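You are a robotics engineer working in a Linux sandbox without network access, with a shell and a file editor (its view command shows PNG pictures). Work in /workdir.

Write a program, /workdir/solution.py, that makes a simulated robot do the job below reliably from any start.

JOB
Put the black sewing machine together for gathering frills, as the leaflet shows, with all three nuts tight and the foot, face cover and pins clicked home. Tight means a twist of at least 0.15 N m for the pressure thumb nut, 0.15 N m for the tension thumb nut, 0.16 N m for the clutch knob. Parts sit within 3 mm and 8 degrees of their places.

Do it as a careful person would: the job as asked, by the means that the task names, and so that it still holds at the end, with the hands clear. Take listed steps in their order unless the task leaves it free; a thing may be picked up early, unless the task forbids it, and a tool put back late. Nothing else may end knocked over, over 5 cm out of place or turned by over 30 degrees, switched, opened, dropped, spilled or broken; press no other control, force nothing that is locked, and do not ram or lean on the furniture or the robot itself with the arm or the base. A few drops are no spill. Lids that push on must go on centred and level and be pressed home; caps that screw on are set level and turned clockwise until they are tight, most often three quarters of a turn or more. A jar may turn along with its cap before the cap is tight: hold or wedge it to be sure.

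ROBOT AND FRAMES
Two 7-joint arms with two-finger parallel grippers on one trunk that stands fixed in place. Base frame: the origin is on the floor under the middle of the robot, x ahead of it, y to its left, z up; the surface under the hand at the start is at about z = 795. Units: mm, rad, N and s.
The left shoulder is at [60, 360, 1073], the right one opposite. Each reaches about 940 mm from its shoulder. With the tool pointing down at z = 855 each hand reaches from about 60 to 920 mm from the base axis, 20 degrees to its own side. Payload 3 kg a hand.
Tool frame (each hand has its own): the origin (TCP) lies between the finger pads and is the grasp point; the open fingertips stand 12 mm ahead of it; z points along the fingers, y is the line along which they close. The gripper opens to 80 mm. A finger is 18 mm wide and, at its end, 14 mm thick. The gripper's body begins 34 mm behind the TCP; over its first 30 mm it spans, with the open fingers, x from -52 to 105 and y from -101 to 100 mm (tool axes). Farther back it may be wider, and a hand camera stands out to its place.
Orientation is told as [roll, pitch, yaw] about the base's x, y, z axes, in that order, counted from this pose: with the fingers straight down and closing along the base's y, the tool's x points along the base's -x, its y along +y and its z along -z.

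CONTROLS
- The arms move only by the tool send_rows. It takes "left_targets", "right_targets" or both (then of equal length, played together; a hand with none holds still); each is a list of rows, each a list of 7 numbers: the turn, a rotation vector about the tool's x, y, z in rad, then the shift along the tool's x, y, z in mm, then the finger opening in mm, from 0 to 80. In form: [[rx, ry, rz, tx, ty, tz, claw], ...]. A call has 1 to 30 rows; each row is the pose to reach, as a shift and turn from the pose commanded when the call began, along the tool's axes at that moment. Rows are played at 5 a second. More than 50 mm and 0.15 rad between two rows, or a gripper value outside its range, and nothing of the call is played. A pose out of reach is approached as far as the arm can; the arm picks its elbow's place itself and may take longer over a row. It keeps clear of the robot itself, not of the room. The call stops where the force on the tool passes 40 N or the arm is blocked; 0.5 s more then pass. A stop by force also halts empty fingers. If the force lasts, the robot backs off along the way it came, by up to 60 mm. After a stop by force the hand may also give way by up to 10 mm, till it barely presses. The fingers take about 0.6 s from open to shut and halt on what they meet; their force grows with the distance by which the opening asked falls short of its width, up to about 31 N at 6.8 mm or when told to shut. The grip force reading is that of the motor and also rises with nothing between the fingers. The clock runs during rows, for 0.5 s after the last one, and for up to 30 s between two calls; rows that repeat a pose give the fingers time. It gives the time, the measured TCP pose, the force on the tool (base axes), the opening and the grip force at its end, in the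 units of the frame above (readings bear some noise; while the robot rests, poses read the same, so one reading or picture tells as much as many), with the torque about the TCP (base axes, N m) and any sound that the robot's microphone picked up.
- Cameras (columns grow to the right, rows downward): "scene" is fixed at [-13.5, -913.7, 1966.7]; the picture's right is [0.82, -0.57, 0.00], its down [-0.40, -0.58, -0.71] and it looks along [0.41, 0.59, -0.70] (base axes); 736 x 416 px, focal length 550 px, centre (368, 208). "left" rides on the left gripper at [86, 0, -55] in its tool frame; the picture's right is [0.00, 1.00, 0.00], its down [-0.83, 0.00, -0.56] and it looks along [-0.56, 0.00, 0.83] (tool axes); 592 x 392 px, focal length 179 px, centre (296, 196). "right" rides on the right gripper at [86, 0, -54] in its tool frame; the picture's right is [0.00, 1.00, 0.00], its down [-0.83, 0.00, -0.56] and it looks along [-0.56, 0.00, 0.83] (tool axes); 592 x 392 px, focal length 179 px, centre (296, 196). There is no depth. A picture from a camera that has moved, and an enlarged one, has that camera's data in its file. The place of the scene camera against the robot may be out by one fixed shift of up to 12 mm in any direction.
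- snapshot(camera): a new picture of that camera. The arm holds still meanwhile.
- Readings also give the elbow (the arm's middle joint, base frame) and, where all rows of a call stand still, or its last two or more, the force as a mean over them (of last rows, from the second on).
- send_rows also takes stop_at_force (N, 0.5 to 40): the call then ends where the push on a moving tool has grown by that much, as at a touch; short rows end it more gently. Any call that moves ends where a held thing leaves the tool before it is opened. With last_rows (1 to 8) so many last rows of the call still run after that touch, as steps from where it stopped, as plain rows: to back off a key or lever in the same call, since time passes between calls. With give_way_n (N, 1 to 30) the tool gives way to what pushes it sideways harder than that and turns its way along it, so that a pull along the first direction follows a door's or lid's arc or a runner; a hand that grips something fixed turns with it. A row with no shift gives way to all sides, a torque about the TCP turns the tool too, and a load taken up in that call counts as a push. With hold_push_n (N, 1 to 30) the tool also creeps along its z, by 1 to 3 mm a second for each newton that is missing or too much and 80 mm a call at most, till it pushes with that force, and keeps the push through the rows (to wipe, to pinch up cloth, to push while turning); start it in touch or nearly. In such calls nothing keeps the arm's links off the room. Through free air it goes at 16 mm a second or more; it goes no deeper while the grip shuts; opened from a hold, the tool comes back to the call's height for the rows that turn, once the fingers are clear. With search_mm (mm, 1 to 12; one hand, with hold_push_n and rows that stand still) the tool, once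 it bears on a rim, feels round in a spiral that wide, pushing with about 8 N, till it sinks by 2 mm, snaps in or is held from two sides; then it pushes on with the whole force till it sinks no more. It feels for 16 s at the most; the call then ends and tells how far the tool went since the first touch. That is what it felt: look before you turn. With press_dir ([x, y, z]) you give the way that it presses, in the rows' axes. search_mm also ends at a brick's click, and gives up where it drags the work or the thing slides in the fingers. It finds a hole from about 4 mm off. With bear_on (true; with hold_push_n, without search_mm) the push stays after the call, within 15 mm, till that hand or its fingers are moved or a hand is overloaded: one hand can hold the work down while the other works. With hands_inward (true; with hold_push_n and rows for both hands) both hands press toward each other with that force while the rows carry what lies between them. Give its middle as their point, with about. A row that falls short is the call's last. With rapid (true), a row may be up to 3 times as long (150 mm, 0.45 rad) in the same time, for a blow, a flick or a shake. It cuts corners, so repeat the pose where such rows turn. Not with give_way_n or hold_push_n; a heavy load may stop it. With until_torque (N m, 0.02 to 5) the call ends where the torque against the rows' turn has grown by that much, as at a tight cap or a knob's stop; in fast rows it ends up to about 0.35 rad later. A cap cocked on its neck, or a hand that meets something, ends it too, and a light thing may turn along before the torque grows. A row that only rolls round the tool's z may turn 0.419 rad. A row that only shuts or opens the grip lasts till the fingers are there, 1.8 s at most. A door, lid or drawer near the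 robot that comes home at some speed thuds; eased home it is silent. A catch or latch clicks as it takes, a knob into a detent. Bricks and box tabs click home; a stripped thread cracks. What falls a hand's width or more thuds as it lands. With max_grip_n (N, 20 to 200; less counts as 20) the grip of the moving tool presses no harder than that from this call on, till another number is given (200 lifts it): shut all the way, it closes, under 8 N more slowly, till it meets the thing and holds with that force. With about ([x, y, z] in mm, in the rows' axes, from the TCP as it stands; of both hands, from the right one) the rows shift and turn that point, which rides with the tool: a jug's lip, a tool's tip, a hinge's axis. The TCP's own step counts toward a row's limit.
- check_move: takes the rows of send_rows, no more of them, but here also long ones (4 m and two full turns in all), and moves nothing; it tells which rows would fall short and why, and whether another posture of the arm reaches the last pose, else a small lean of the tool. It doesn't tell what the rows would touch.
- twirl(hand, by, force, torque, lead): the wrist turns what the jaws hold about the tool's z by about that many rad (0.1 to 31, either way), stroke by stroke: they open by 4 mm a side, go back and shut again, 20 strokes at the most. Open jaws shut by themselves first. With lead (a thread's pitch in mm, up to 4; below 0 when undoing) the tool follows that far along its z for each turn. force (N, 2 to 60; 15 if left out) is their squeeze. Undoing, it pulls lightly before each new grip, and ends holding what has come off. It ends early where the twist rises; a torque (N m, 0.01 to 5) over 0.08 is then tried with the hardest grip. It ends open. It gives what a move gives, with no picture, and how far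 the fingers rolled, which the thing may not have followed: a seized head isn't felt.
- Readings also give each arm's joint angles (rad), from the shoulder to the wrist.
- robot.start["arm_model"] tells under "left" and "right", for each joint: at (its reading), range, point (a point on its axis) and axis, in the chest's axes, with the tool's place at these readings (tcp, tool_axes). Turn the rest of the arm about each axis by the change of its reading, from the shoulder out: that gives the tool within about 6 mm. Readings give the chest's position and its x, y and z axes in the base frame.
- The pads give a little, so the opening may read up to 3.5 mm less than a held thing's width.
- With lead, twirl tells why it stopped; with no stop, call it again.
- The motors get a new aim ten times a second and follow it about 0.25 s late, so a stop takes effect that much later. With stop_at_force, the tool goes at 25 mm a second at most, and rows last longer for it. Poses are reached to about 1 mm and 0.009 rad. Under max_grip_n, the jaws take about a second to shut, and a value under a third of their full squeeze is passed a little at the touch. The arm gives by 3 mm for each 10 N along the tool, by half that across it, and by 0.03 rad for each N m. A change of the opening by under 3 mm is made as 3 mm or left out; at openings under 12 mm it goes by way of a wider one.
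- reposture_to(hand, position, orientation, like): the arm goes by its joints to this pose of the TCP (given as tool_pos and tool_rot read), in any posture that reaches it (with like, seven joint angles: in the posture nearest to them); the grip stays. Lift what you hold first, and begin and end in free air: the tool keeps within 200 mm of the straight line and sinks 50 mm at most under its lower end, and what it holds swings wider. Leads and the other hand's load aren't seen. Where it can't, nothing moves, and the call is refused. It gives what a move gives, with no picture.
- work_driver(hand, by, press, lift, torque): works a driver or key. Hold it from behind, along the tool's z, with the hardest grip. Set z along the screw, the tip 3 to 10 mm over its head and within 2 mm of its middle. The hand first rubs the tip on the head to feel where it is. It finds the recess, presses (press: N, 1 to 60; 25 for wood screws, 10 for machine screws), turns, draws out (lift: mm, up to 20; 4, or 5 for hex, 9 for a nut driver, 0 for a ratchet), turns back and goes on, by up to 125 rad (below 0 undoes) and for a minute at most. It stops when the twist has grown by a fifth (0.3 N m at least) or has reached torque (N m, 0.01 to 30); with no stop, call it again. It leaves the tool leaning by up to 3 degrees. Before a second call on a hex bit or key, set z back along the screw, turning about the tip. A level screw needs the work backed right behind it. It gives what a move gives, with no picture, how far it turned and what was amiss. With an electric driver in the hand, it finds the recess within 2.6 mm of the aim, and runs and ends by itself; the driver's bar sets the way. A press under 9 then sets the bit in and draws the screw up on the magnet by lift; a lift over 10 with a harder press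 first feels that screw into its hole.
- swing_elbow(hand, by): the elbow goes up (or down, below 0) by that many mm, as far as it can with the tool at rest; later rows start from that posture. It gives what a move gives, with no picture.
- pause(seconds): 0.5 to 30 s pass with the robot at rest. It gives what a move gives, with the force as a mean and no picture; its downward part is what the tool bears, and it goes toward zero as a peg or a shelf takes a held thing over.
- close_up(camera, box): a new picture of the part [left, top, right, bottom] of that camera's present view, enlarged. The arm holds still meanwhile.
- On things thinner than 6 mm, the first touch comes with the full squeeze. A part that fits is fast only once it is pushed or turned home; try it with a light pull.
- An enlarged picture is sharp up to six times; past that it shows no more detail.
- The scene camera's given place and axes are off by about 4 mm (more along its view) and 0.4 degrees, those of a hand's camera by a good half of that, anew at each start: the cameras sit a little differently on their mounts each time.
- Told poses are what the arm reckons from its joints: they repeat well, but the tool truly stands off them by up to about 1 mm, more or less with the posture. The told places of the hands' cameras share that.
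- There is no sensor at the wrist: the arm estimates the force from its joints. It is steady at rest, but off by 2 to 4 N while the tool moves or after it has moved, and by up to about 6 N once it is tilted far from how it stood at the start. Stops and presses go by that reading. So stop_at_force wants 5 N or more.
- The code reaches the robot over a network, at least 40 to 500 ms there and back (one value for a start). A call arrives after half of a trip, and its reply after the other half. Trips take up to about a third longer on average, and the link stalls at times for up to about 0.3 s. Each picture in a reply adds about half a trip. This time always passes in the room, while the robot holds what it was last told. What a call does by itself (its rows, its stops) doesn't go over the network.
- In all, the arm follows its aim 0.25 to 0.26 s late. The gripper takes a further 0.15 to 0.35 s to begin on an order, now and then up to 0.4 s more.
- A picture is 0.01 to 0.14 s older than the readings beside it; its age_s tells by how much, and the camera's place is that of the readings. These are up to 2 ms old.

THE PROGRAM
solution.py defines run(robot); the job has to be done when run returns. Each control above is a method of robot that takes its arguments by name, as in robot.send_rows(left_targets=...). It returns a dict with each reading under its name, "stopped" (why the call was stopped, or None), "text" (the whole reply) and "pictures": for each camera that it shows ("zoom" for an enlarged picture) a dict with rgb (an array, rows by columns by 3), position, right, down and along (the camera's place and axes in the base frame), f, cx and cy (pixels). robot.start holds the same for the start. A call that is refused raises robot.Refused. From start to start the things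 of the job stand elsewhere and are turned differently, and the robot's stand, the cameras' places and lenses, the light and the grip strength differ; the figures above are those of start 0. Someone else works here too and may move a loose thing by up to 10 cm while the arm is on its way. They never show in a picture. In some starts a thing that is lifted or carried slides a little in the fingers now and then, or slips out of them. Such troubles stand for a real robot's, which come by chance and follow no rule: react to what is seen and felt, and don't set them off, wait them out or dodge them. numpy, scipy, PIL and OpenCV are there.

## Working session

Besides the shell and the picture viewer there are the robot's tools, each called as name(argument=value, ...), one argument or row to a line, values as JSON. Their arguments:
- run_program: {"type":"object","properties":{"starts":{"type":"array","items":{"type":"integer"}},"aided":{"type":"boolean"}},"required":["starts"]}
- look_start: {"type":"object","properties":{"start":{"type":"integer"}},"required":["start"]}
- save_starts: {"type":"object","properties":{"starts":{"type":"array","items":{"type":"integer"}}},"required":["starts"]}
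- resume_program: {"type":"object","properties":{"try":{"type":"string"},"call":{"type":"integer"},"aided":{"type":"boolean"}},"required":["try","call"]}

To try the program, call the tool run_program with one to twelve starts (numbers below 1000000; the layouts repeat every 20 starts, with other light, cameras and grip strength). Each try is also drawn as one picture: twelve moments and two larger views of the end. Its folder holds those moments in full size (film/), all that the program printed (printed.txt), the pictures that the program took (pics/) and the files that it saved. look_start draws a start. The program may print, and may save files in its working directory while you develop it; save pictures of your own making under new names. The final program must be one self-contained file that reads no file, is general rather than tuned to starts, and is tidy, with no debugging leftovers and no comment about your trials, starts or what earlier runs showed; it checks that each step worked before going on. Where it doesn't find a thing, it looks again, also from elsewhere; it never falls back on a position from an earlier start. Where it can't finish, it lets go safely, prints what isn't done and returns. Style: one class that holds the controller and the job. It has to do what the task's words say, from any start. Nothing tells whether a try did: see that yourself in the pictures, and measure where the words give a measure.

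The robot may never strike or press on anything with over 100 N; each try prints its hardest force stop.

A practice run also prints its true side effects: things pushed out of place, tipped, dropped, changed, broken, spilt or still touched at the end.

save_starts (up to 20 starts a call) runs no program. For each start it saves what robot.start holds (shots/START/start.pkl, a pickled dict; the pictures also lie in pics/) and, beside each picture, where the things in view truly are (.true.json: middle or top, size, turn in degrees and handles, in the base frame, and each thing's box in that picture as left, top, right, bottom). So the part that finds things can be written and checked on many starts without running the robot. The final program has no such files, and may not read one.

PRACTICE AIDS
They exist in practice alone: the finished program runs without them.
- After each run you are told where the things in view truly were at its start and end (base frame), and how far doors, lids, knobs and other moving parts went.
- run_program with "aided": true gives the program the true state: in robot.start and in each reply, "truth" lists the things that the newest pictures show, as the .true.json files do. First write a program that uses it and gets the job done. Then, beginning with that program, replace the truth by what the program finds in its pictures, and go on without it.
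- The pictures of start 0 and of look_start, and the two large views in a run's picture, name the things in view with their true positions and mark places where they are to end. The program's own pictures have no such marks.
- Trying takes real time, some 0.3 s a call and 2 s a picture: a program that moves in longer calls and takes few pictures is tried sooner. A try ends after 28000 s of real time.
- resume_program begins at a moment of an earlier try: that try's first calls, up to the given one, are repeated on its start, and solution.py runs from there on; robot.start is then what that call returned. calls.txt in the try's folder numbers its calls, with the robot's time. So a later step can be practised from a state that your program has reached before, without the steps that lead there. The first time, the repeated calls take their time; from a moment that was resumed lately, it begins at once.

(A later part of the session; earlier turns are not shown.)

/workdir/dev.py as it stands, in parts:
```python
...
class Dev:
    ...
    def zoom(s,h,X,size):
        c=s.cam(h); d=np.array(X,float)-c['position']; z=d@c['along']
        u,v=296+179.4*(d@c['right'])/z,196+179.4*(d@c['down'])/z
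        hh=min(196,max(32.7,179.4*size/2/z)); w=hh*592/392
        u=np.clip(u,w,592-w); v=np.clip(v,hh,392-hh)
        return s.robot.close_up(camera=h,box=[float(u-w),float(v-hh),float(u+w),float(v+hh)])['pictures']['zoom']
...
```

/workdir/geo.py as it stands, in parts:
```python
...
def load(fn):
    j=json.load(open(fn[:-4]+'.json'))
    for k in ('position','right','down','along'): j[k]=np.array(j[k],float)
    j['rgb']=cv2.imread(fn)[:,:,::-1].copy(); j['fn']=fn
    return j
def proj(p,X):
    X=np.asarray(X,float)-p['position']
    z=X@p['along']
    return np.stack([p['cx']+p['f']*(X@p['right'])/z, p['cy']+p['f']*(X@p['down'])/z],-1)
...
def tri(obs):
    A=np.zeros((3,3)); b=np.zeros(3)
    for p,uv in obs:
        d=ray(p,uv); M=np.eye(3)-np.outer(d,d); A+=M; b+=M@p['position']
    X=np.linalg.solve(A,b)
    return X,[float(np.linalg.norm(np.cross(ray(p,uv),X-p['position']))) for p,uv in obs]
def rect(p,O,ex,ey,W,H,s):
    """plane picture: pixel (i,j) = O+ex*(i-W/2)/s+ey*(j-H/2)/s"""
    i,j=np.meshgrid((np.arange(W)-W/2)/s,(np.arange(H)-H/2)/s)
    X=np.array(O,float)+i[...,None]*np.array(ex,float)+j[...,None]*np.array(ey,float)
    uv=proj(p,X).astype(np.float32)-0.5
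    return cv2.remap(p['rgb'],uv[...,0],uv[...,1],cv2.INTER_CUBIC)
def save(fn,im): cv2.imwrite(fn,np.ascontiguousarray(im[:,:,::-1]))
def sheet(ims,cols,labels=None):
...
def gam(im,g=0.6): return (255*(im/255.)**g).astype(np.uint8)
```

```bash
cd /workdir; grep -v "stops so far" runs/004_start0/printed.txt | cut -c1-210 | head -24; python3 -c "
from geo import *
fs=sorted(glob.glob('runs/004_start0/pics/*zoom.png')); print(len(fs))
for k in range(0,len(fs),8):
    save(f'v/s{k//8}.png',sheet([gam(load(f)['rgb'],0.75) for f in fs[k:k+8]],2,[f[-12:-9] for f in fs[k:k+8]]))
"
```

```text
 right t 2.5 p [479.9, -350.0, 1249.9] [0.003, 0.0, 0.002] F [0.2, 0.8, 0.6] M [-0.05, 0.07, -0.04] o 80.2 0.0 q [0.382, -0.449, -0.279, 2.049, -0.117, 1.525, 0.134]  
[640 440 758] left t 5.2 p [595.6, 439.4, 893.4] [0.0, 0.002, 0.0] F [0.0, 0.0, 0.6] M [0.01, 0.02, -0.12] o 80.2 0.1 q [-0.166, 0.251, 0.017, 2.25, -0.007, 0.644, -0.143]  
[640 440 758] left t 7.2 p [725.6, 439.5, 933.3] [-0.002, 0.003, -0.002] F [-0.3, -1.4, -1.0] M [-0.01, -0.17, -0.06] o 80.2 0.0 q [-0.138, 0.517, 0.023, 1.703, -0.012, 0.925, -0.113]  
[420 410 745] left t 10.2 p [375.3, 409.4, 880.2] [0.002, -0.003, -0.002] F [0.4, -0.1, 0.3] M [-0.09, 0.05, -0.12] o 80.2 0.0 q [-0.157, -0.278, 0.002, 2.981, 0.0, 0.435, -0.157]  
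[420 410 745] left t 12.2 p [506.0, 409.7, 920.1] [0.0, 0.003, -0.002] F [-1.4, 0.2, 1.6] M [0.01, -0.18, -0.03] o 80.2 0.1 q [-0.134, -0.035, 0.024, 2.557, 0.0, 0.623, -0.113]  
[351 225 756] left t 16.0 p [350.5, 299.2, 876.4] [0.002, -0.246, -1.569] F [0.9, -0.2, -0.7] M [0.0, 0.18, -0.08] o 80.2 0.0 q [0.091, -0.33, 0.119, 3.035, 0.651, 0.469, -1.957]  
[351 225 756] left t 19.8 p [436.6, 224.5, 931.5] [0.0, -0.003, 0.0] F [-0.3, -0.7, 0.1] M [-0.03, 0.23, -0.05] o 80.2 0.0 q [-0.363, -0.264, 0.749, 2.7, 0.295, 0.656, 0.133]  
[321 368 745] left t 23.6 p [320.5, 442.0, 865.9] [0.003, -0.241, -1.576] F [1.6, 0.1, 0.0] M [0.08, 0.27, -0.02] o 80.2 0.0 q [-0.66, -0.333, 0.365, 3.03, 0.644, 0.6, -2.463]  
[321 368 745] left t 27.4 p [406.2, 367.6, 920.1] [0.0, 0.0, 0.003] F [-1.2, -0.5, 0.8] M [0.04, -0.09, -0.21] o 80.2 0.1 q [-0.873, -0.522, 0.976, 2.84, 0.667, 0.731, -0.49]  
(540, 180, 900) left t 33.2 p [539.8, 328.0, 1087.8] [0.002, -0.239, -1.571] F [0.0, -0.1, 0.0] M [-0.12, 0.0, -0.08] o 80.2 0.0 q [-0.623, -0.25, 0.572, 2.262, 0.414, 1.14, -1.819]  
(540, 180, 950) left t 39.4 p [540.0, 360.2, 962.3] [3.131, 1.264, -1.576] F [-0.4, -0.1, -0.7] M [-0.33, -0.04, -0.06] o 80.2 0.0 q [-0.707, 0.63, 0.257, 2.082, 1.21, 1.929, 0.496]  
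(540, 180, 820) left t 41.1 p [540.3, 334.8, 892.1] [0.005, 1.497, 1.579] F [1.5, -0.1, -0.1] M [0.01, -0.17, -0.29] o 80.2 0.0 q [-0.576, 0.564, 0.209, 2.147, 1.134, 1.574, 0.447]  
(540, 180, 820) left t 43.3 p [456.8, 313.6, 887.2] [0.024, 1.527, 2.157] F [1.6, 0.1, -0.4] M [-0.21, -0.03, -0.39] o 80.2 0.1 q [-0.649, 0.297, 0.236, 2.716, 1.693, 1.442, 0.129]  
(540, 180, 950) left t 45.4 p [451.8, 320.0, 1023.0] [0.052, 1.529, 2.183] F [1.3, 0.3, 0.0] M [-0.23, -0.18, -0.33] o 80.2 0.0 q [-0.642, -0.243, 0.223, 2.857, 1.695, 1.513, 0.527]  
(540, 180, 830) right t 57.6 p [375.1, 64.1, 985.9] [1.012, 0.855, -1.176] F [-1.5, -2.7, 0.3] M [0.05, -0.18, -0.05] o 80.2 0.0 q [-0.469, -1.145, 1.625, 2.562, 2.857, 0.628, 0.768]  
    >> right hand out of reach, approached as far as the arm can: row 17 (row 17: the arm would meet the robot's body; short by 17.0 mm and 0.14 rad)
(540, 180, 950) right t 59.0 p [374.4, 63.8, 985.6] [1.014, 0.855, -1.177] F [-1.2, -3.0, 0.5] M [0.11, -0.11, 0.01] o 80.2 0.0 q [-0.468, -1.145, 1.625, 2.564, 2.859, 0.628, 0.766]  
    >> right hand out of reach, approached as far as the arm can: row 1 (row 1: the arm would meet the robot's body; short by 11.0 mm and 0.122 rad)
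(540, 60, 1000) right t 60.4 p [374.4, 63.8, 985.6] [1.014, 0.855, -1.177] F [-1.3, -2.8, 0.5] M [0.12, -0.11, -0.02] o 80.2 0.1 q [-0.468, -1.145, 1.625, 2.564, 2.859, 0.628, 0.766]  
    >> right hand out of reach, approached as far as the arm can: row 1 (row 1: the arm would meet the robot's body; short by 13.0 mm and 0.122 rad)
(540, -120, 960) right t 61.7 p [374.4, 63.8, 985.6] [1.014, 0.855, -1.177] F [-1.4, -2.8, 0.6] M [0.09, -0.12, -0.02] o 80.2 0.1 q [-0.468, -1.145, 1.625, 2.564, 2.859, 0.628, 0.766]  
    >> right hand out of reach, approached as far as the arm can: row 1 (row 1: the arm would meet the robot's body; short by 28.0 mm and 0.122 rad)
[ 459 -256  754] right t 68.3 p [416.1, -255.8, 889.6] [-0.002, 0.002, 0.002] F [0.3, 0.0, 0.8] M [0.05, 0.03, 0.22] o 80.2 0.0 q [-0.976, -0.644, 1.422, 2.738, 0.979, 0.796, -0.4]  
[ 459 -256  754] right t 70.3 p [545.4, -255.8, 929.6] [-0.002, 0.002, 0.004] F [-1.4, -1.0, -0.6] M [-0.01, -0.25, -0.07] o 80.2 0.0 q [-1.48, -0.618, 1.674, 2.337, 0.81, 0.918, -0.356]  
28
```

View /workdir/v/s0.png

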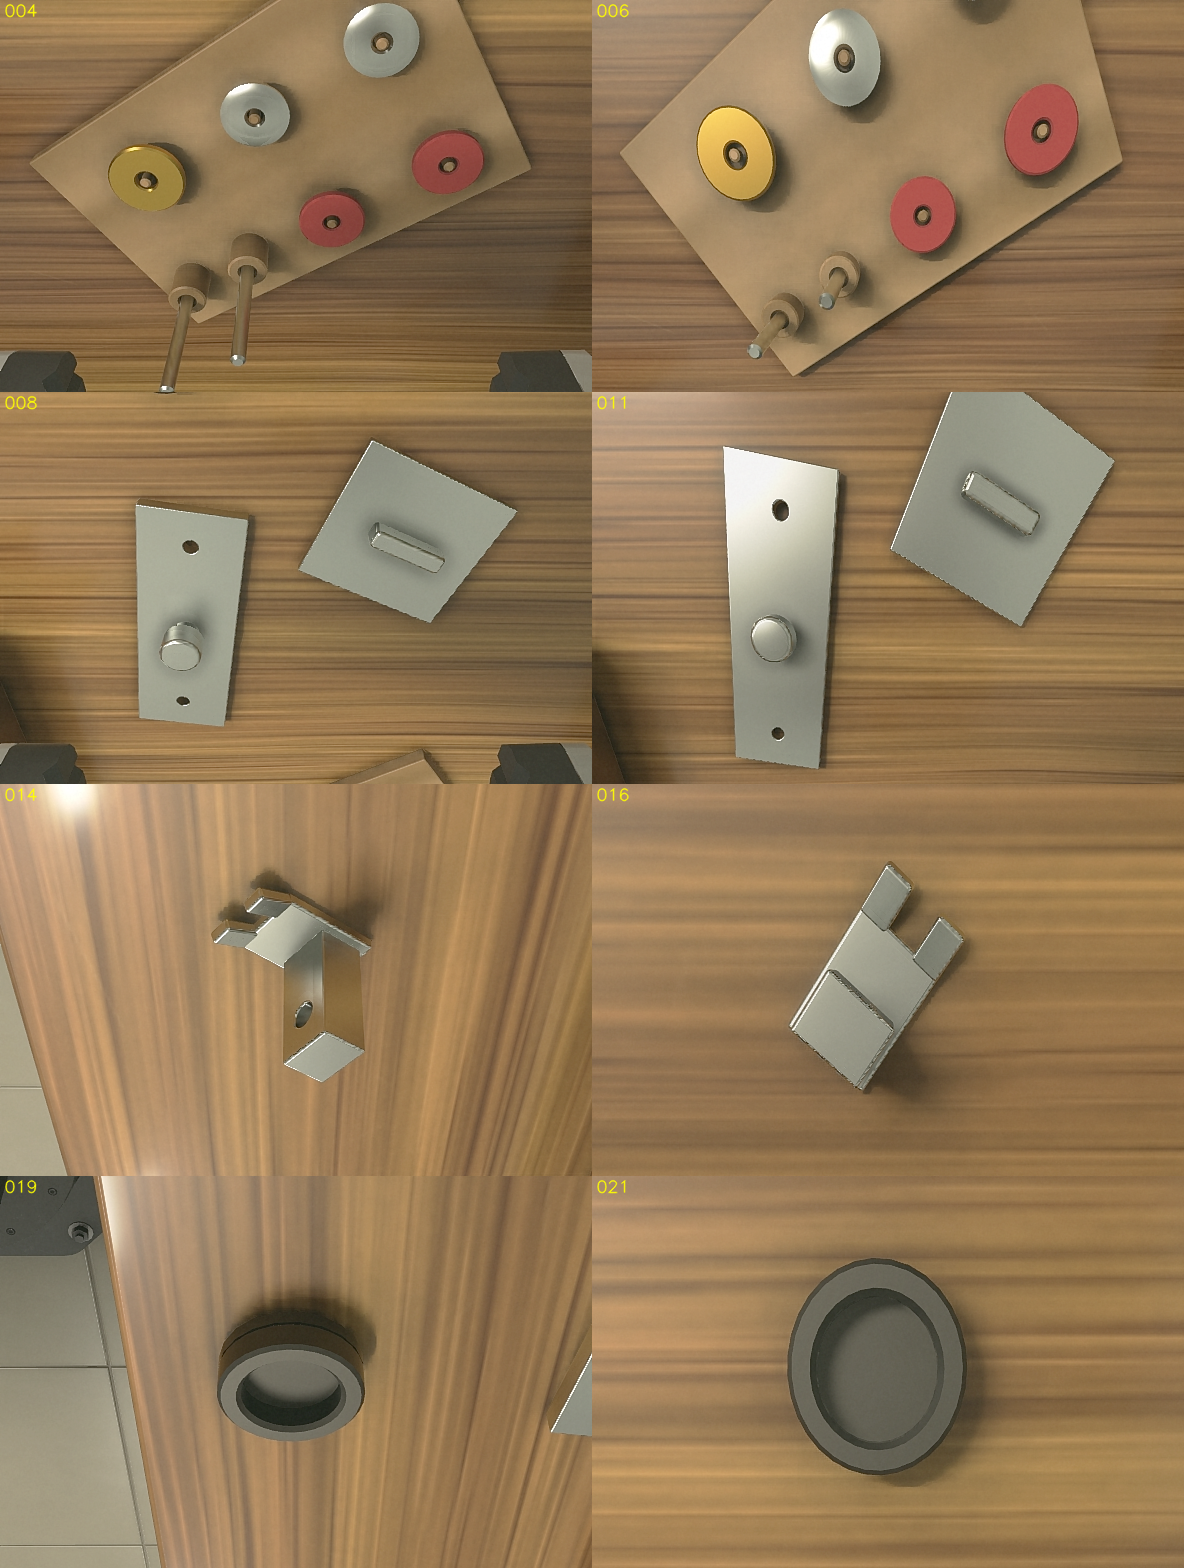

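View /workdir/v/s1.png

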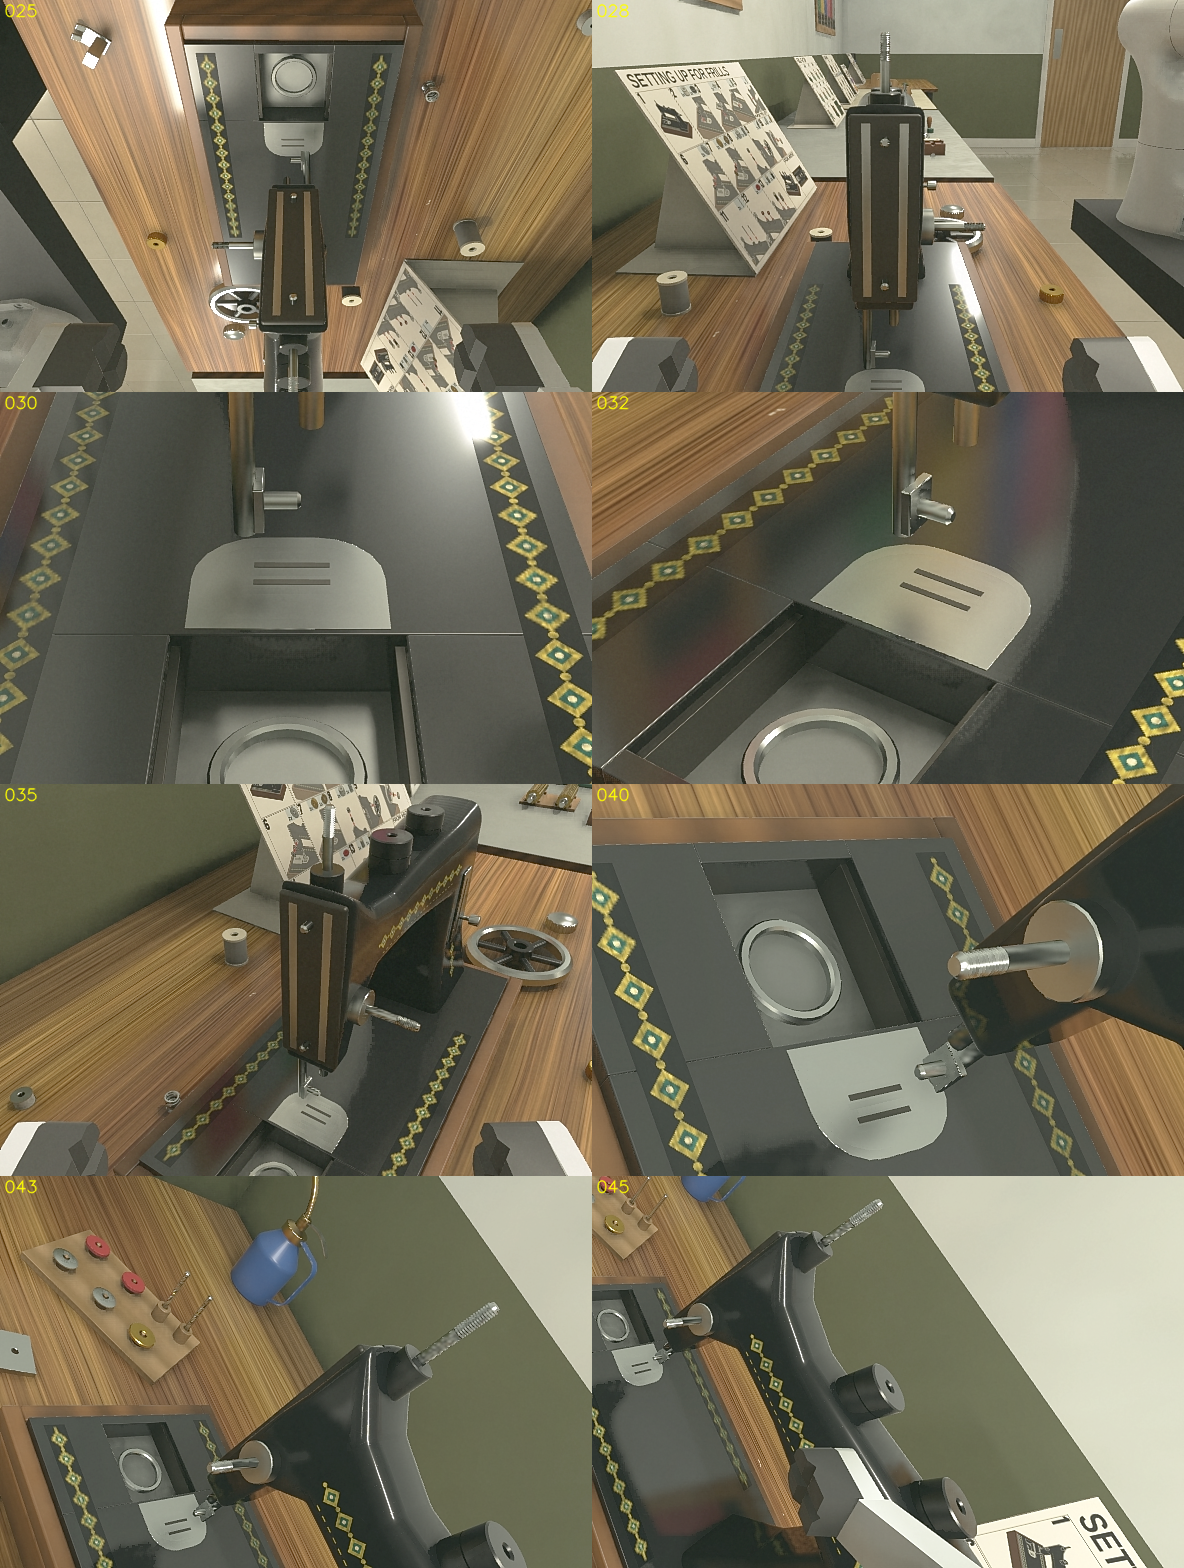

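View /workdir/v/s2.png

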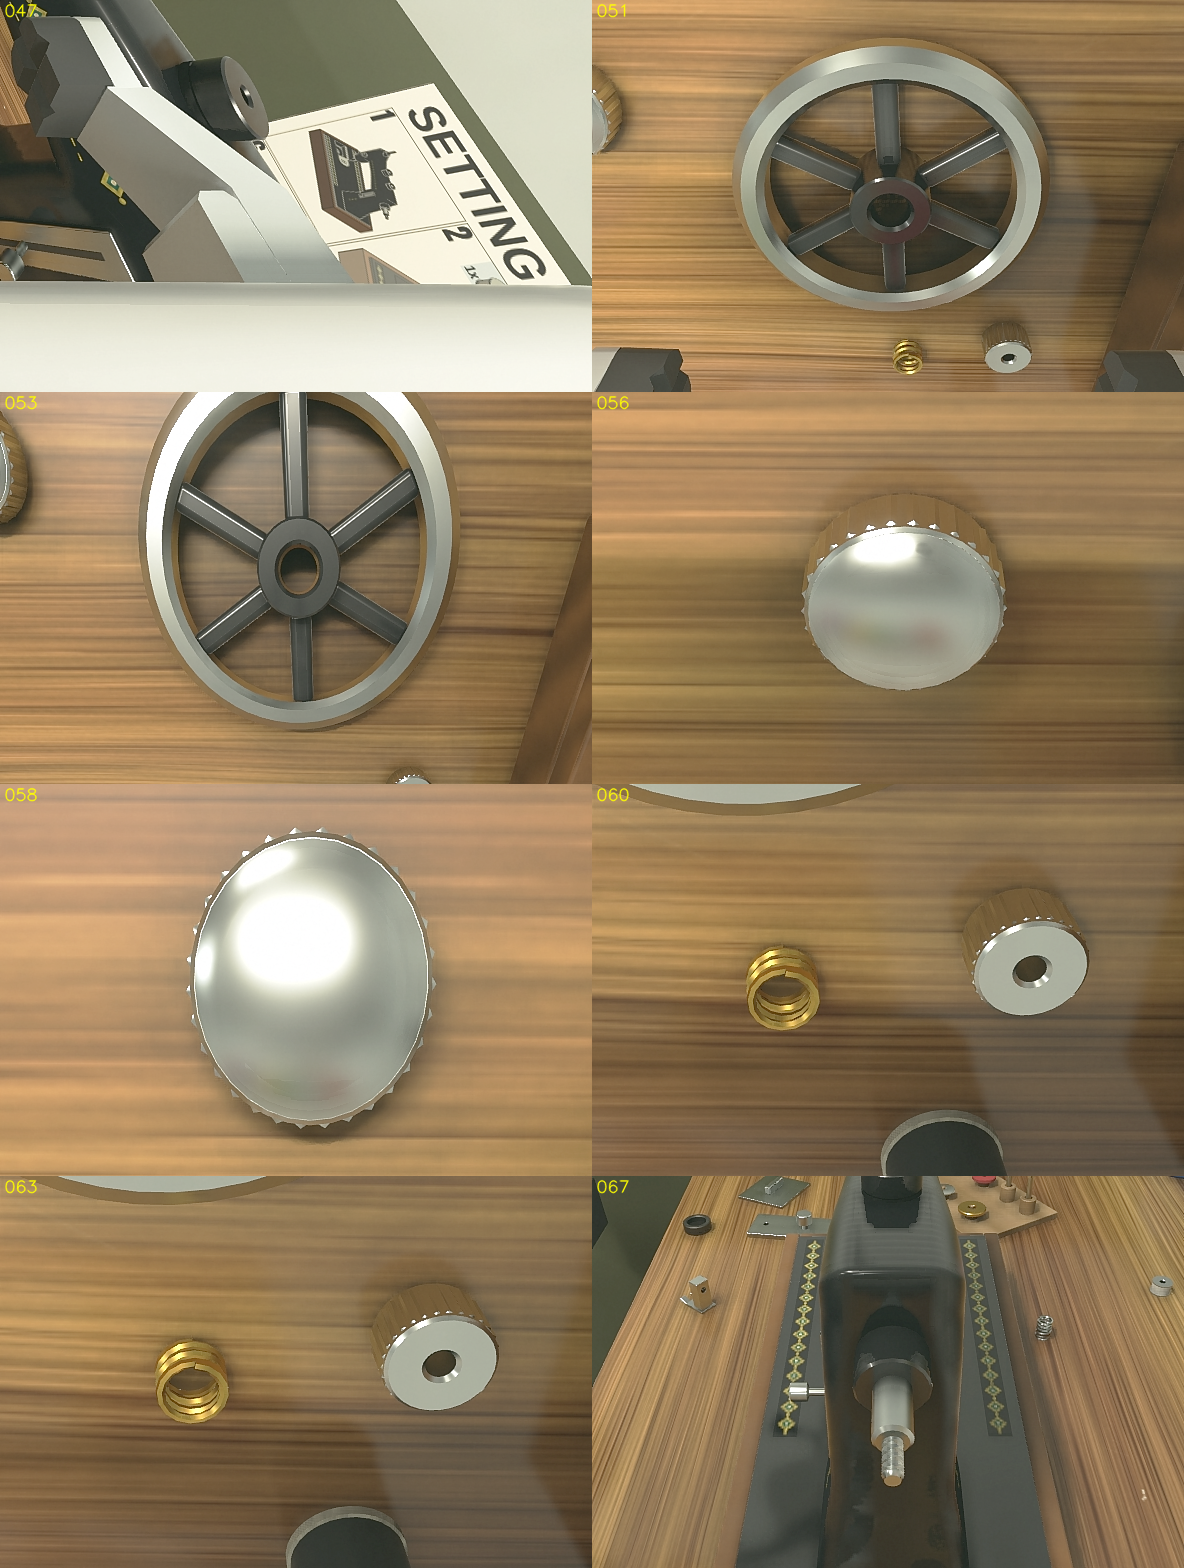

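View /workdir/v/s3.png

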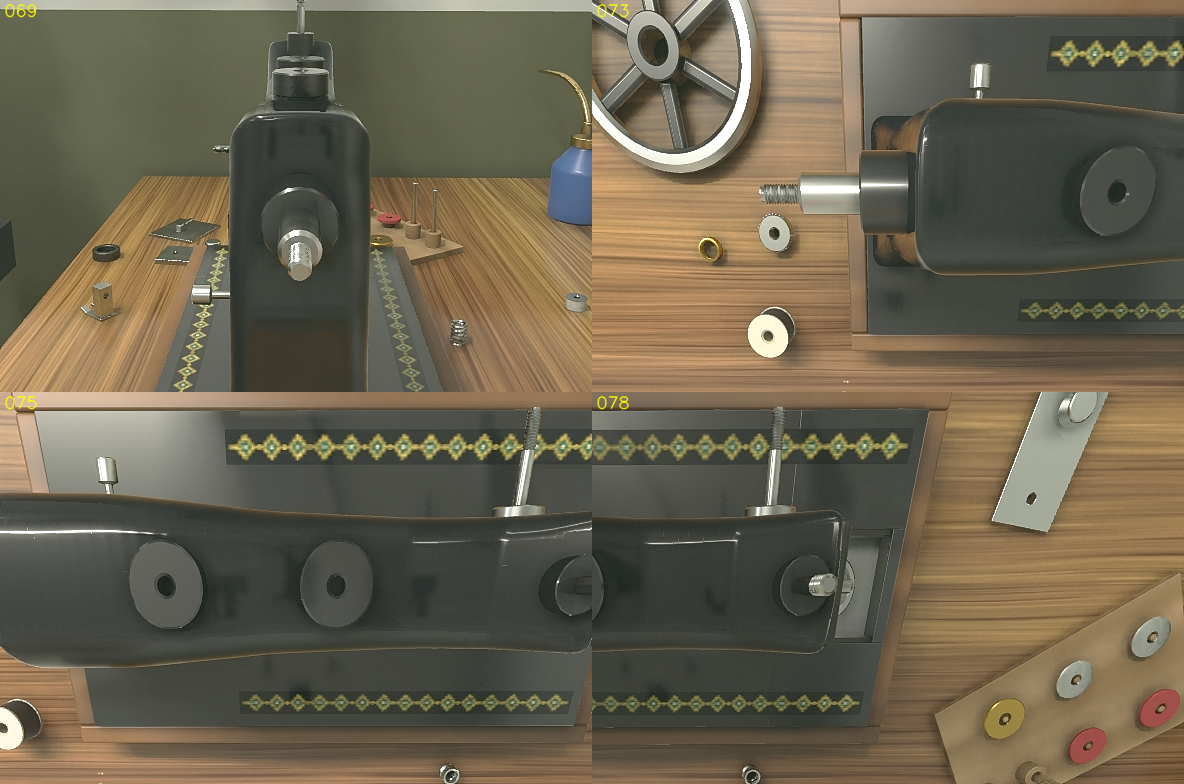

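```bash
cd /workdir; python3 -c "
from geo import *
P={int(f[-12:-9]):load(f) for f in glob.glob('runs/004_start0/pics/*zoom.png')}
ims=[]
for k in (25,30,40,78):
    im=gam(rect(P[k],[540,170,795],[0,-1,0],[-1,0,0],720,720,3.5),0.7)
    for y in range(80,280,20): cv2.putText(im,str(y),(int(360-(y-170)*3.5)-10,15),0,0.4,(255,255,0)); cv2.line(im,(int(360-(y-170)*3.5),18),(int(360-(y-170)*3.5),30),(255,255,0))
    for x in range(460,640,20): cv2.putText(im,'-'+str(x),(0,int(364-(x-540)*3.5)),0,0.4,(255,255,0))
    ims.append(im)
save('v/a.png',sheet(ims,2))
"
```

```text
(no output)
```

View /workdir/v/a.png

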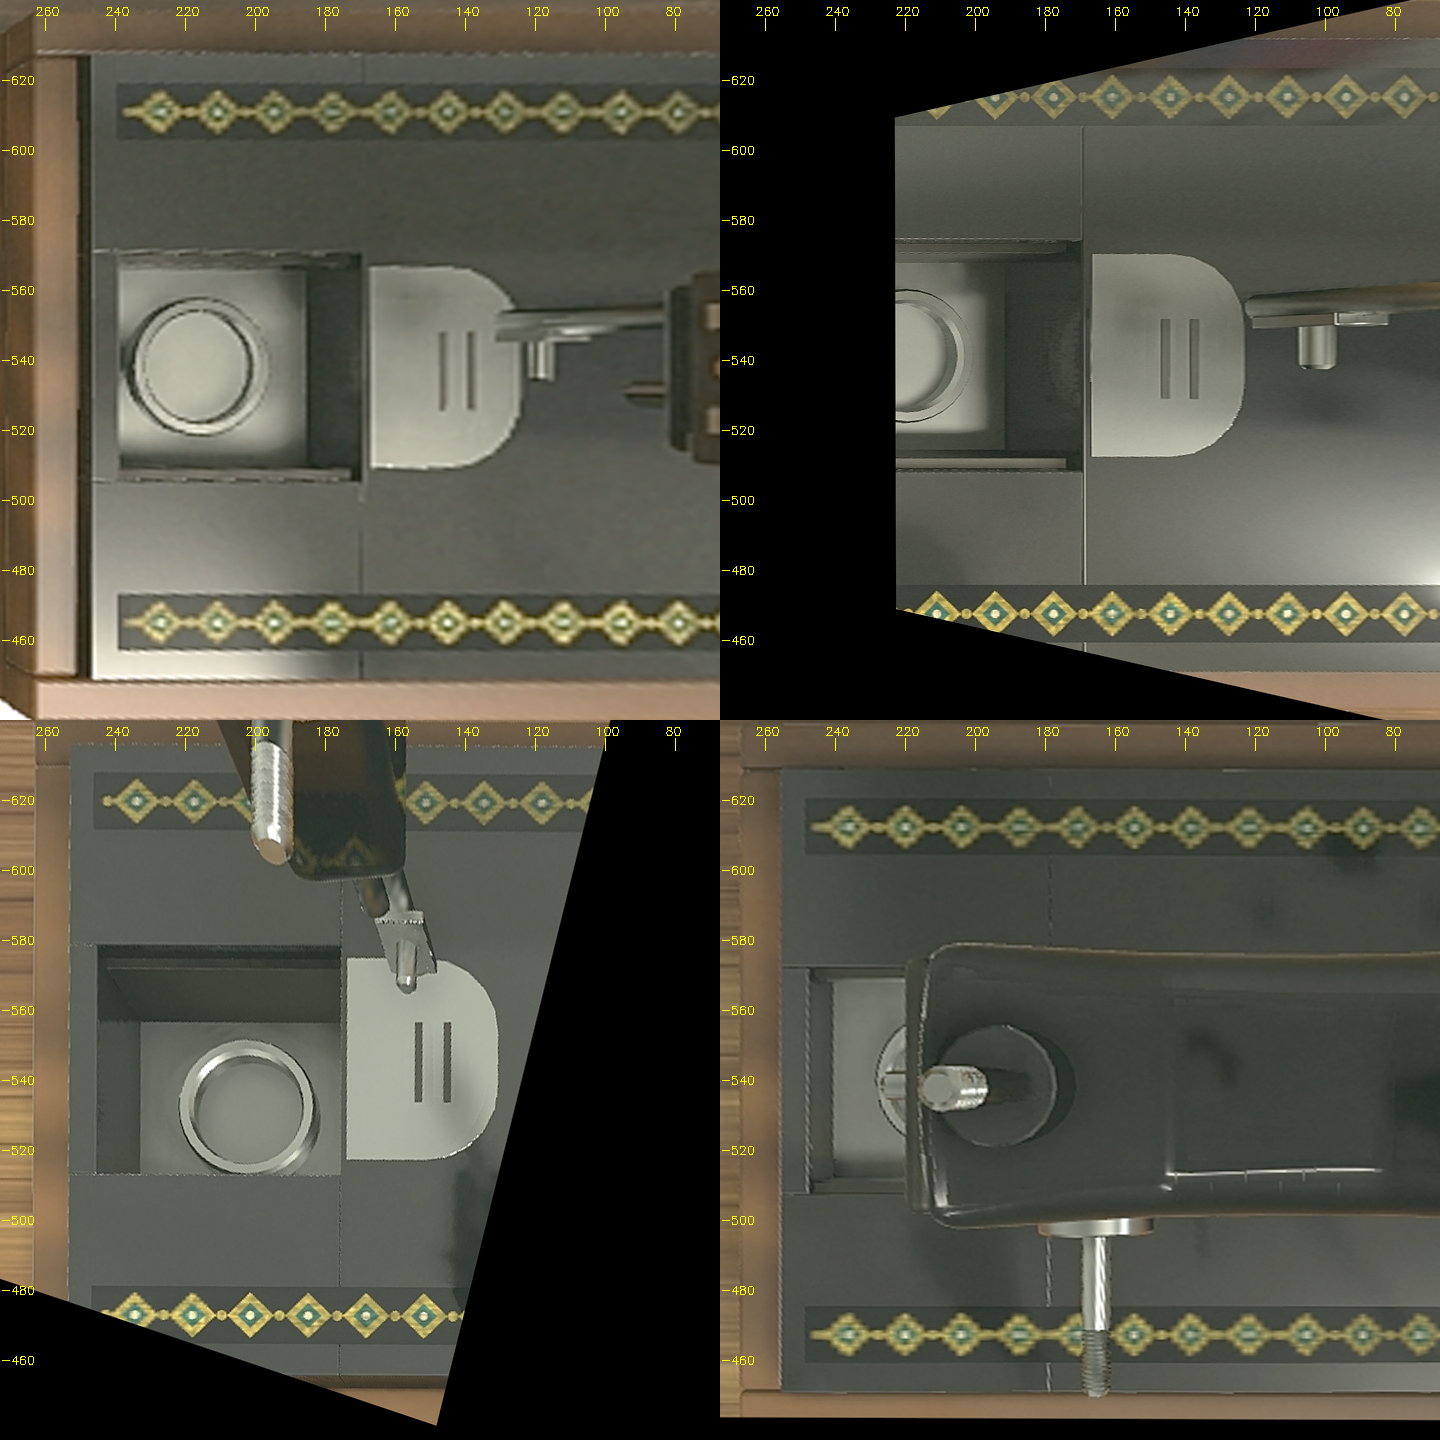

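```bash
cd /workdir; cat > ba.py <<'EOF'
from geo import *
from scipy.optimize import least_squares
from scipy.spatial.transform import Rotation as Rot
from scipy import ndimage as ndi
def rv(v): return Rot.from_rotvec(v).as_matrix()
def corr(p,c):
    C=np.column_stack([p['right'],p['down'],p['along']]); u,_,vt=np.linalg.svd(C); C=u@vt
    q=dict(p); q['position']=p['position']+C@c[3:]; C=C@rv(c[:3]); q['right'],q['down'],q['along']=C.T
    return q
def diamonds(p,z=799):
    s=3; W,H=1500,900
    im=rect(p,[540,80,z],[0,-1,0],[-1,0,0],W,H,s).astype(np.float32)
    y=(im[...,0]+im[...,1])/2-im[...,2]
    i,j=np.meshgrid(np.arange(-24,25)/s,np.arange(-24,25)/s)
    d=abs(i)+abs(j)
    T=cv2.GaussianBlur((((d<6.8)&(d>3.4))|(np.hypot(abs(i)-8.2,j)<1.6)).astype(np.float32),(0,0),1.5)
    m=cv2.matchTemplate(y,T,cv2.TM_CCOEFF_NORMED)
    pk=np.argwhere((m==ndi.maximum_filter(m,25))&(m>0.8)); out=[]
    for a,b in pk:
        if not(0<a<m.shape[0]-1 and 0<b<m.shape[1]-1): continue
        if im[a:a+49,b:b+49].sum(2).min()==0 or y[a:a+49,b:b+49].std()<5: continue
        da=(m[a-1,b]-m[a+1,b])/2/(m[a-1,b]-2*m[a,b]+m[a+1,b]); db=(m[a,b-1]-m[a,b+1])/2/(m[a,b-1]-2*m[a,b]+m[a,b+1])
        X=np.array([540-(a+da+24-H/2)/s,80-(b+db+24-W/2)/s,z]); out.append((X,proj(p,X)))
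    return out
if __name__=='__main__':
    P={int(f[-12:-9]):load(f) for f in glob.glob('runs/004_start0/pics/*zoom.png')}
    obs=[]
    for k in (25,28,30,32,35,40,43,45,67,69,73,75,78):
        ds=diamonds(P[k]); n=0
        for X,uv in ds:
            side=0 if abs(X[0]-468)<6 else 1 if abs(X[0]-613)<6 else -1
            i=round((231-X[1])/16.3)
            if side>=0: obs.append((k,side,i,uv)); n+=1
        print(k,len(ds),n,[(round(X[0]),round(X[1])) for X,uv in ds][:4])
    ks=sorted(set(o[0] for o in obs))
    def cams(x,k): return corr(corr(P[k],x[6:12] if k<38 else x[12:18]),x[18+6*ks.index(k):24+6*ks.index(k)])
    def res(x,w):
        r=[]
        for k in ks:
            o=[a for a in obs if a[0]==k]; c=cams(x,k)
            X=np.array([[(a[1]-.5)*x[4],-a[2]*x[5],0] for a in o])@rv([0,0,x[3]]).T+x[:3]
            r.append((proj(c,X)-np.array([a[3] for a in o])).ravel()/0.3)
        sg=np.array([.004]*3+[2]*3)
        return np.concatenate(r+[x[6:12]/sg,x[12:18]/sg,(x[18:].reshape(-1,6)/np.array([.001]*3+[.4]*3)/w).ravel()])
    for w in (0.01,1):
        x0=np.r_[540,231,799,0,145,16.3,np.zeros(12+6*len(ks))]
        s=least_squares(res,x0,args=(w,),loss='soft_l1',x_scale='jac'); x=s.x
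        np.set_printoptions(precision=3,suppress=True,linewidth=150)
        print(x[:6],x[6:12],x[12:18],'rms px',0.3*np.median(abs(s.fun[:2*len(obs)]))*1.48)
    print(x[18:].reshape(-1,6)*[1000,1000,1000,1,1,1])
    pickle.dump({k:(cams(x,k) if k in ks else corr(P[k],x[6:12] if k<38 else x[12:18])) for k in P},open('P0.pkl','wb'))
EOF
python3 ba.py
```

```text
25 25 25 [(610, 230), (610, 213), (610, 197), (610, 181)]
28 13 13 [(614, 133), (614, 117), (614, 101), (614, 84)]
30 13 13 [(614, 149), (614, 133), (614, 117), (614, 100)]
32 8 8 [(613, 183), (613, 167), (613, 151), (613, 135)]
35 19 19 [(612, 233), (612, 216), (612, 200), (612, 184)]
40 9 9 [(615, 232), (615, 215), (615, 150), (615, 134)]
43 11 11 [(615, 232), (615, 215), (615, 150), (615, 134)]
45 6 6 [(470, 86), (470, 69), (470, 53), (470, 37)]
67 29 29 [(614, 230), (614, 214), (614, 198), (614, 182)]
69 19 19 [(613, 166), (613, 150), (613, 134), (613, 118)]
73 11 11 [(612, 106), (612, 90), (612, 74), (612, 58)]
75 27 27 [(612, 235), (612, 219), (612, 203), (612, 187)]
78 22 22 [(612, 235), (612, 219), (612, 203), (612, 186)]
[539.345 230.981 800.283   0.002 143.004  16.143] [ 0.001 -0.002 -0.001  2.429 -0.061  1.483] [ 0.004 -0.004 -0.006 -0.648  1.443  1.023] rms px 0.24656805952901326
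[539.653 231.295 800.399   0.    142.97   16.131] [-0.001  0.    -0.     1.453 -0.844  1.075] [ 0.002 -0.003 -0.004 -0.807  0.234  0.805] rms px 0.04059046088629884
[[ 0.508  0.293 -0.146 -0.028 -0.131 -0.269]
 [-0.787  0.296 -0.155  0.146  0.275  0.004]
 [-0.539  0.037  0.103  0.111  0.152  0.189]
 [ 0.143 -0.09   0.038 -0.035 -0.096  0.015]
 [ 0.502 -0.566  0.13  -0.143 -0.204  0.072]
 [-0.074  0.133  0.194  0.075  0.084 -0.051]
 [-0.146  0.064  0.051  0.044  0.083  0.022]
 [-0.187  0.022 -0.012  0.013  0.084 -0.042]
 [ 0.622  0.057 -0.338 -0.113 -0.257  0.049]
 [ 0.438 -0.134 -0.77  -0.041 -0.108 -0.074]
 [-0.104 -0.009 -0.025 -0.006 -0.005  0.067]
 [-0.241  0.02   0.282  0.057  0.068  0.025]
 [-0.094 -0.314  0.281 -0.062  0.021  0.033]]
```

```bash
cd /workdir; cat >> geo.py <<'EOF'
def grid(p,O,ax,span,s,step=10,g=0.7):
    """ax: two of 'x','y','z' with sign, e.g. ('-y','-z')"""
    E={'x':np.array([1.,0,0]),'y':np.array([0,1.,0]),'z':np.array([0,0,1.])}
    v=[(-1 if a[0]=='-' else 1)*E[a[-1]] for a in ax]; W,H=int(span[0]*s),int(span[1]*s)
    im=gam(rect(p,O,v[0],v[1],W,H,s),g).copy(); O=np.array(O,float)
    for k in (0,1):
        c=O@abs(v[k]); sg=v[k].sum()
        for t in range(int((c-span[k]/2)//step*step),int(c+span[k]/2)+1,step):
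            u=int(round((W,H)[k]/2+(t-c)*sg*s))
            if k==0: cv2.putText(im,str(t),(u-10,10),0,0.33,(255,255,0)); im[12:22,max(u,0):u+1]=(255,255,0); im[22::6,max(u,0):u+1]=(0,255,255)
            else: cv2.putText(im,str(t),(0,u-2),0,0.33,(255,255,0)); im[max(u,0):u+1,:26]=(255,255,0); im[max(u,0):u+1,26::6]=(0,255,255)
    return im
EOF
python3 -c "
from geo import *
P=pickle.load(open('P0.pkl','rb'))
def T(*o):
    X,e=tri([(P[k],uv) for k,uv in o]); return X.round(1),np.round(e,1)
print('press tip',T((28,(886-592,33)),(35,(328,808-784)),(43,(494,1308-1176)),(45,(879-592,1204-1176)),(78,(826-592,585-392))))
print('press base',T((28,(886-592,90)),(35,(327,872-784)),(43,(421,1362-1176)),(45,(826-592,1243-1176))))
print('tension tip',T((35,(418,1026-784)),(40,(955-592,966-784)),(43,(212,1467-1176)),(45,(666-592,1323-1176)),(78,(779-592,408-392))))
print('tension base',T((35,(365,1008-784)),(40,(1066-592,953-784)),(43,(257,1463-1176))))
print('foot tip',T((30,(301,499-392)),(32,(953-592,517-392)),(40,(920-592,1074-784))))
print('foot base',T((30,(263,499-392)),(32,(922-592,506-392))))
print('face up',T((28,(885-592,143)),(35,(305,927-784)),(25,(293,297))))
print('face lo',T((28,(885-592,287)),(35,(303,1049-784)),(25,(293,197))))
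print('sock1',T((35,(390,834-784)),(45,(888-592,1387-1176)),(75,(336,583-392))))
print('sock2',T((35,(428,808-784)),(45,(961-592,1503-1176)),(75,(166,584-392)),(73,(1117-592,190))))
print('shaft tip',T((67,(892-592,1480-1176)),(69,(301,270)),(73,(760-592,194))))
print('shaft step',T((67,(893-592,1437-1176)),(69,(299,248)),(73,(803-592,194))))
print('shaft base',T((67,(893-592,1384-1176)),(69,(298,220)),(73,(864-592,193))))
print('ring',T((32,(821-592,756-392)),(40,(791-592,971-784)),(25,(293,75)),(43,(140,1470-1176))))
print('lever',T((69,(193,294)),(73,(981-592,64)),(67,(790-592,1392-1176))))
ims=[grid(P[40],[540,162,900],('-x','-z'),(140,130),4),grid(P[35],[530,161,930],('-x','-z'),(140,130),4),grid(P[30],[540,146,830],('-x','-z'),(140,130),4),grid(P[28],[540,180,950],('-x','-z'),(180,170),3),
 grid(P[73],[540,-110,960],('-y','-x'),(140,130),4),grid(P[43],[540,162,1010],('-y','-z'),(140,130),4)]
save('v/a.png',sheet(ims[1:],3))
"
```

```text
press tip (array([ 540. ,  144.4, 1037. ]), array([1. , 1. , 0.1, 0.2, 0.7]))
press base (array([ 539.7,  144.1, 1004.4]), array([1.3, 2. , 0.5, 1. ]))
tension tip (array([475.1, 142.4, 918.9]), array([0.7, 0.8, 0.5, 0.5, 0.4]))
tension base (array([510.5, 142.1, 917.9]), array([0.3, 0.2, 0.2]))
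foot tip (array([536.5, 148. , 826.1]), array([0.3, 0.3, 0.4]))
foot base (array([546.7, 147.2, 825.6]), array([0.1, 0.1]))
face up (array([539.8, 167.1, 978.1]), array([0.2, 0.8, 0.6]))
face lo (array([539.5, 167.9, 888.2]), array([0.3, 0.3, 0.5]))
sock1 (array([539.9,  53.4, 994.9]), array([1.5, 0.8, 1.2]))
sock2 (array([539.1, -13.2, 995.9]), array([0.9, 1.5, 0.3, 1.4]))
shaft tip (array([ 540. , -161.9,  946.9]), array([0.3, 0.3, 0. ]))
shaft step (array([ 539.9, -142.1,  947.2]), array([0.2, 0.3, 0.1]))
shaft base (array([ 539.6, -114.1,  948.2]), array([0.5, 0.5, 0. ]))
ring (array([539.7, 208.5, 781.9]), array([2.4, 0.5, 2.6, 0.3]))
lever (array([486.9, -57.8, 890.3]), array([0.3, 0.2, 0.1]))
```

```bash
cd /workdir; python3 -c "
from geo import *
P=pickle.load(open('P0.pkl','rb'))
ims=[grid(P[35],[520,142.3,920],('-x','-z'),(110,90),4.5),grid(P[30],[540,147.5,830],('-x','-z'),(110,90),4.5),grid(P[28],[540,163,935],('-x','-z'),(165,165),3),
 grid(P[73],[540,-120,947.5],('-y','-x'),(110,110),4.5),grid(P[43],[540,144,1005],('-y','-z'),(110,110),4.5),grid(P[28],[540,144,1005],('-x','-z'),(110,110),4.5),
 grid(P[40],[540,208,784],('-y','-x'),(110,90),4.5),grid(P[32],[540,208,784],('-y','-x'),(110,90),4.5),grid(P[75],[540,20,995],('-y','-x'),(110,90),4.5)]
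save('v/a.png',sheet(ims,3))
"
```

```text
(no output)
```

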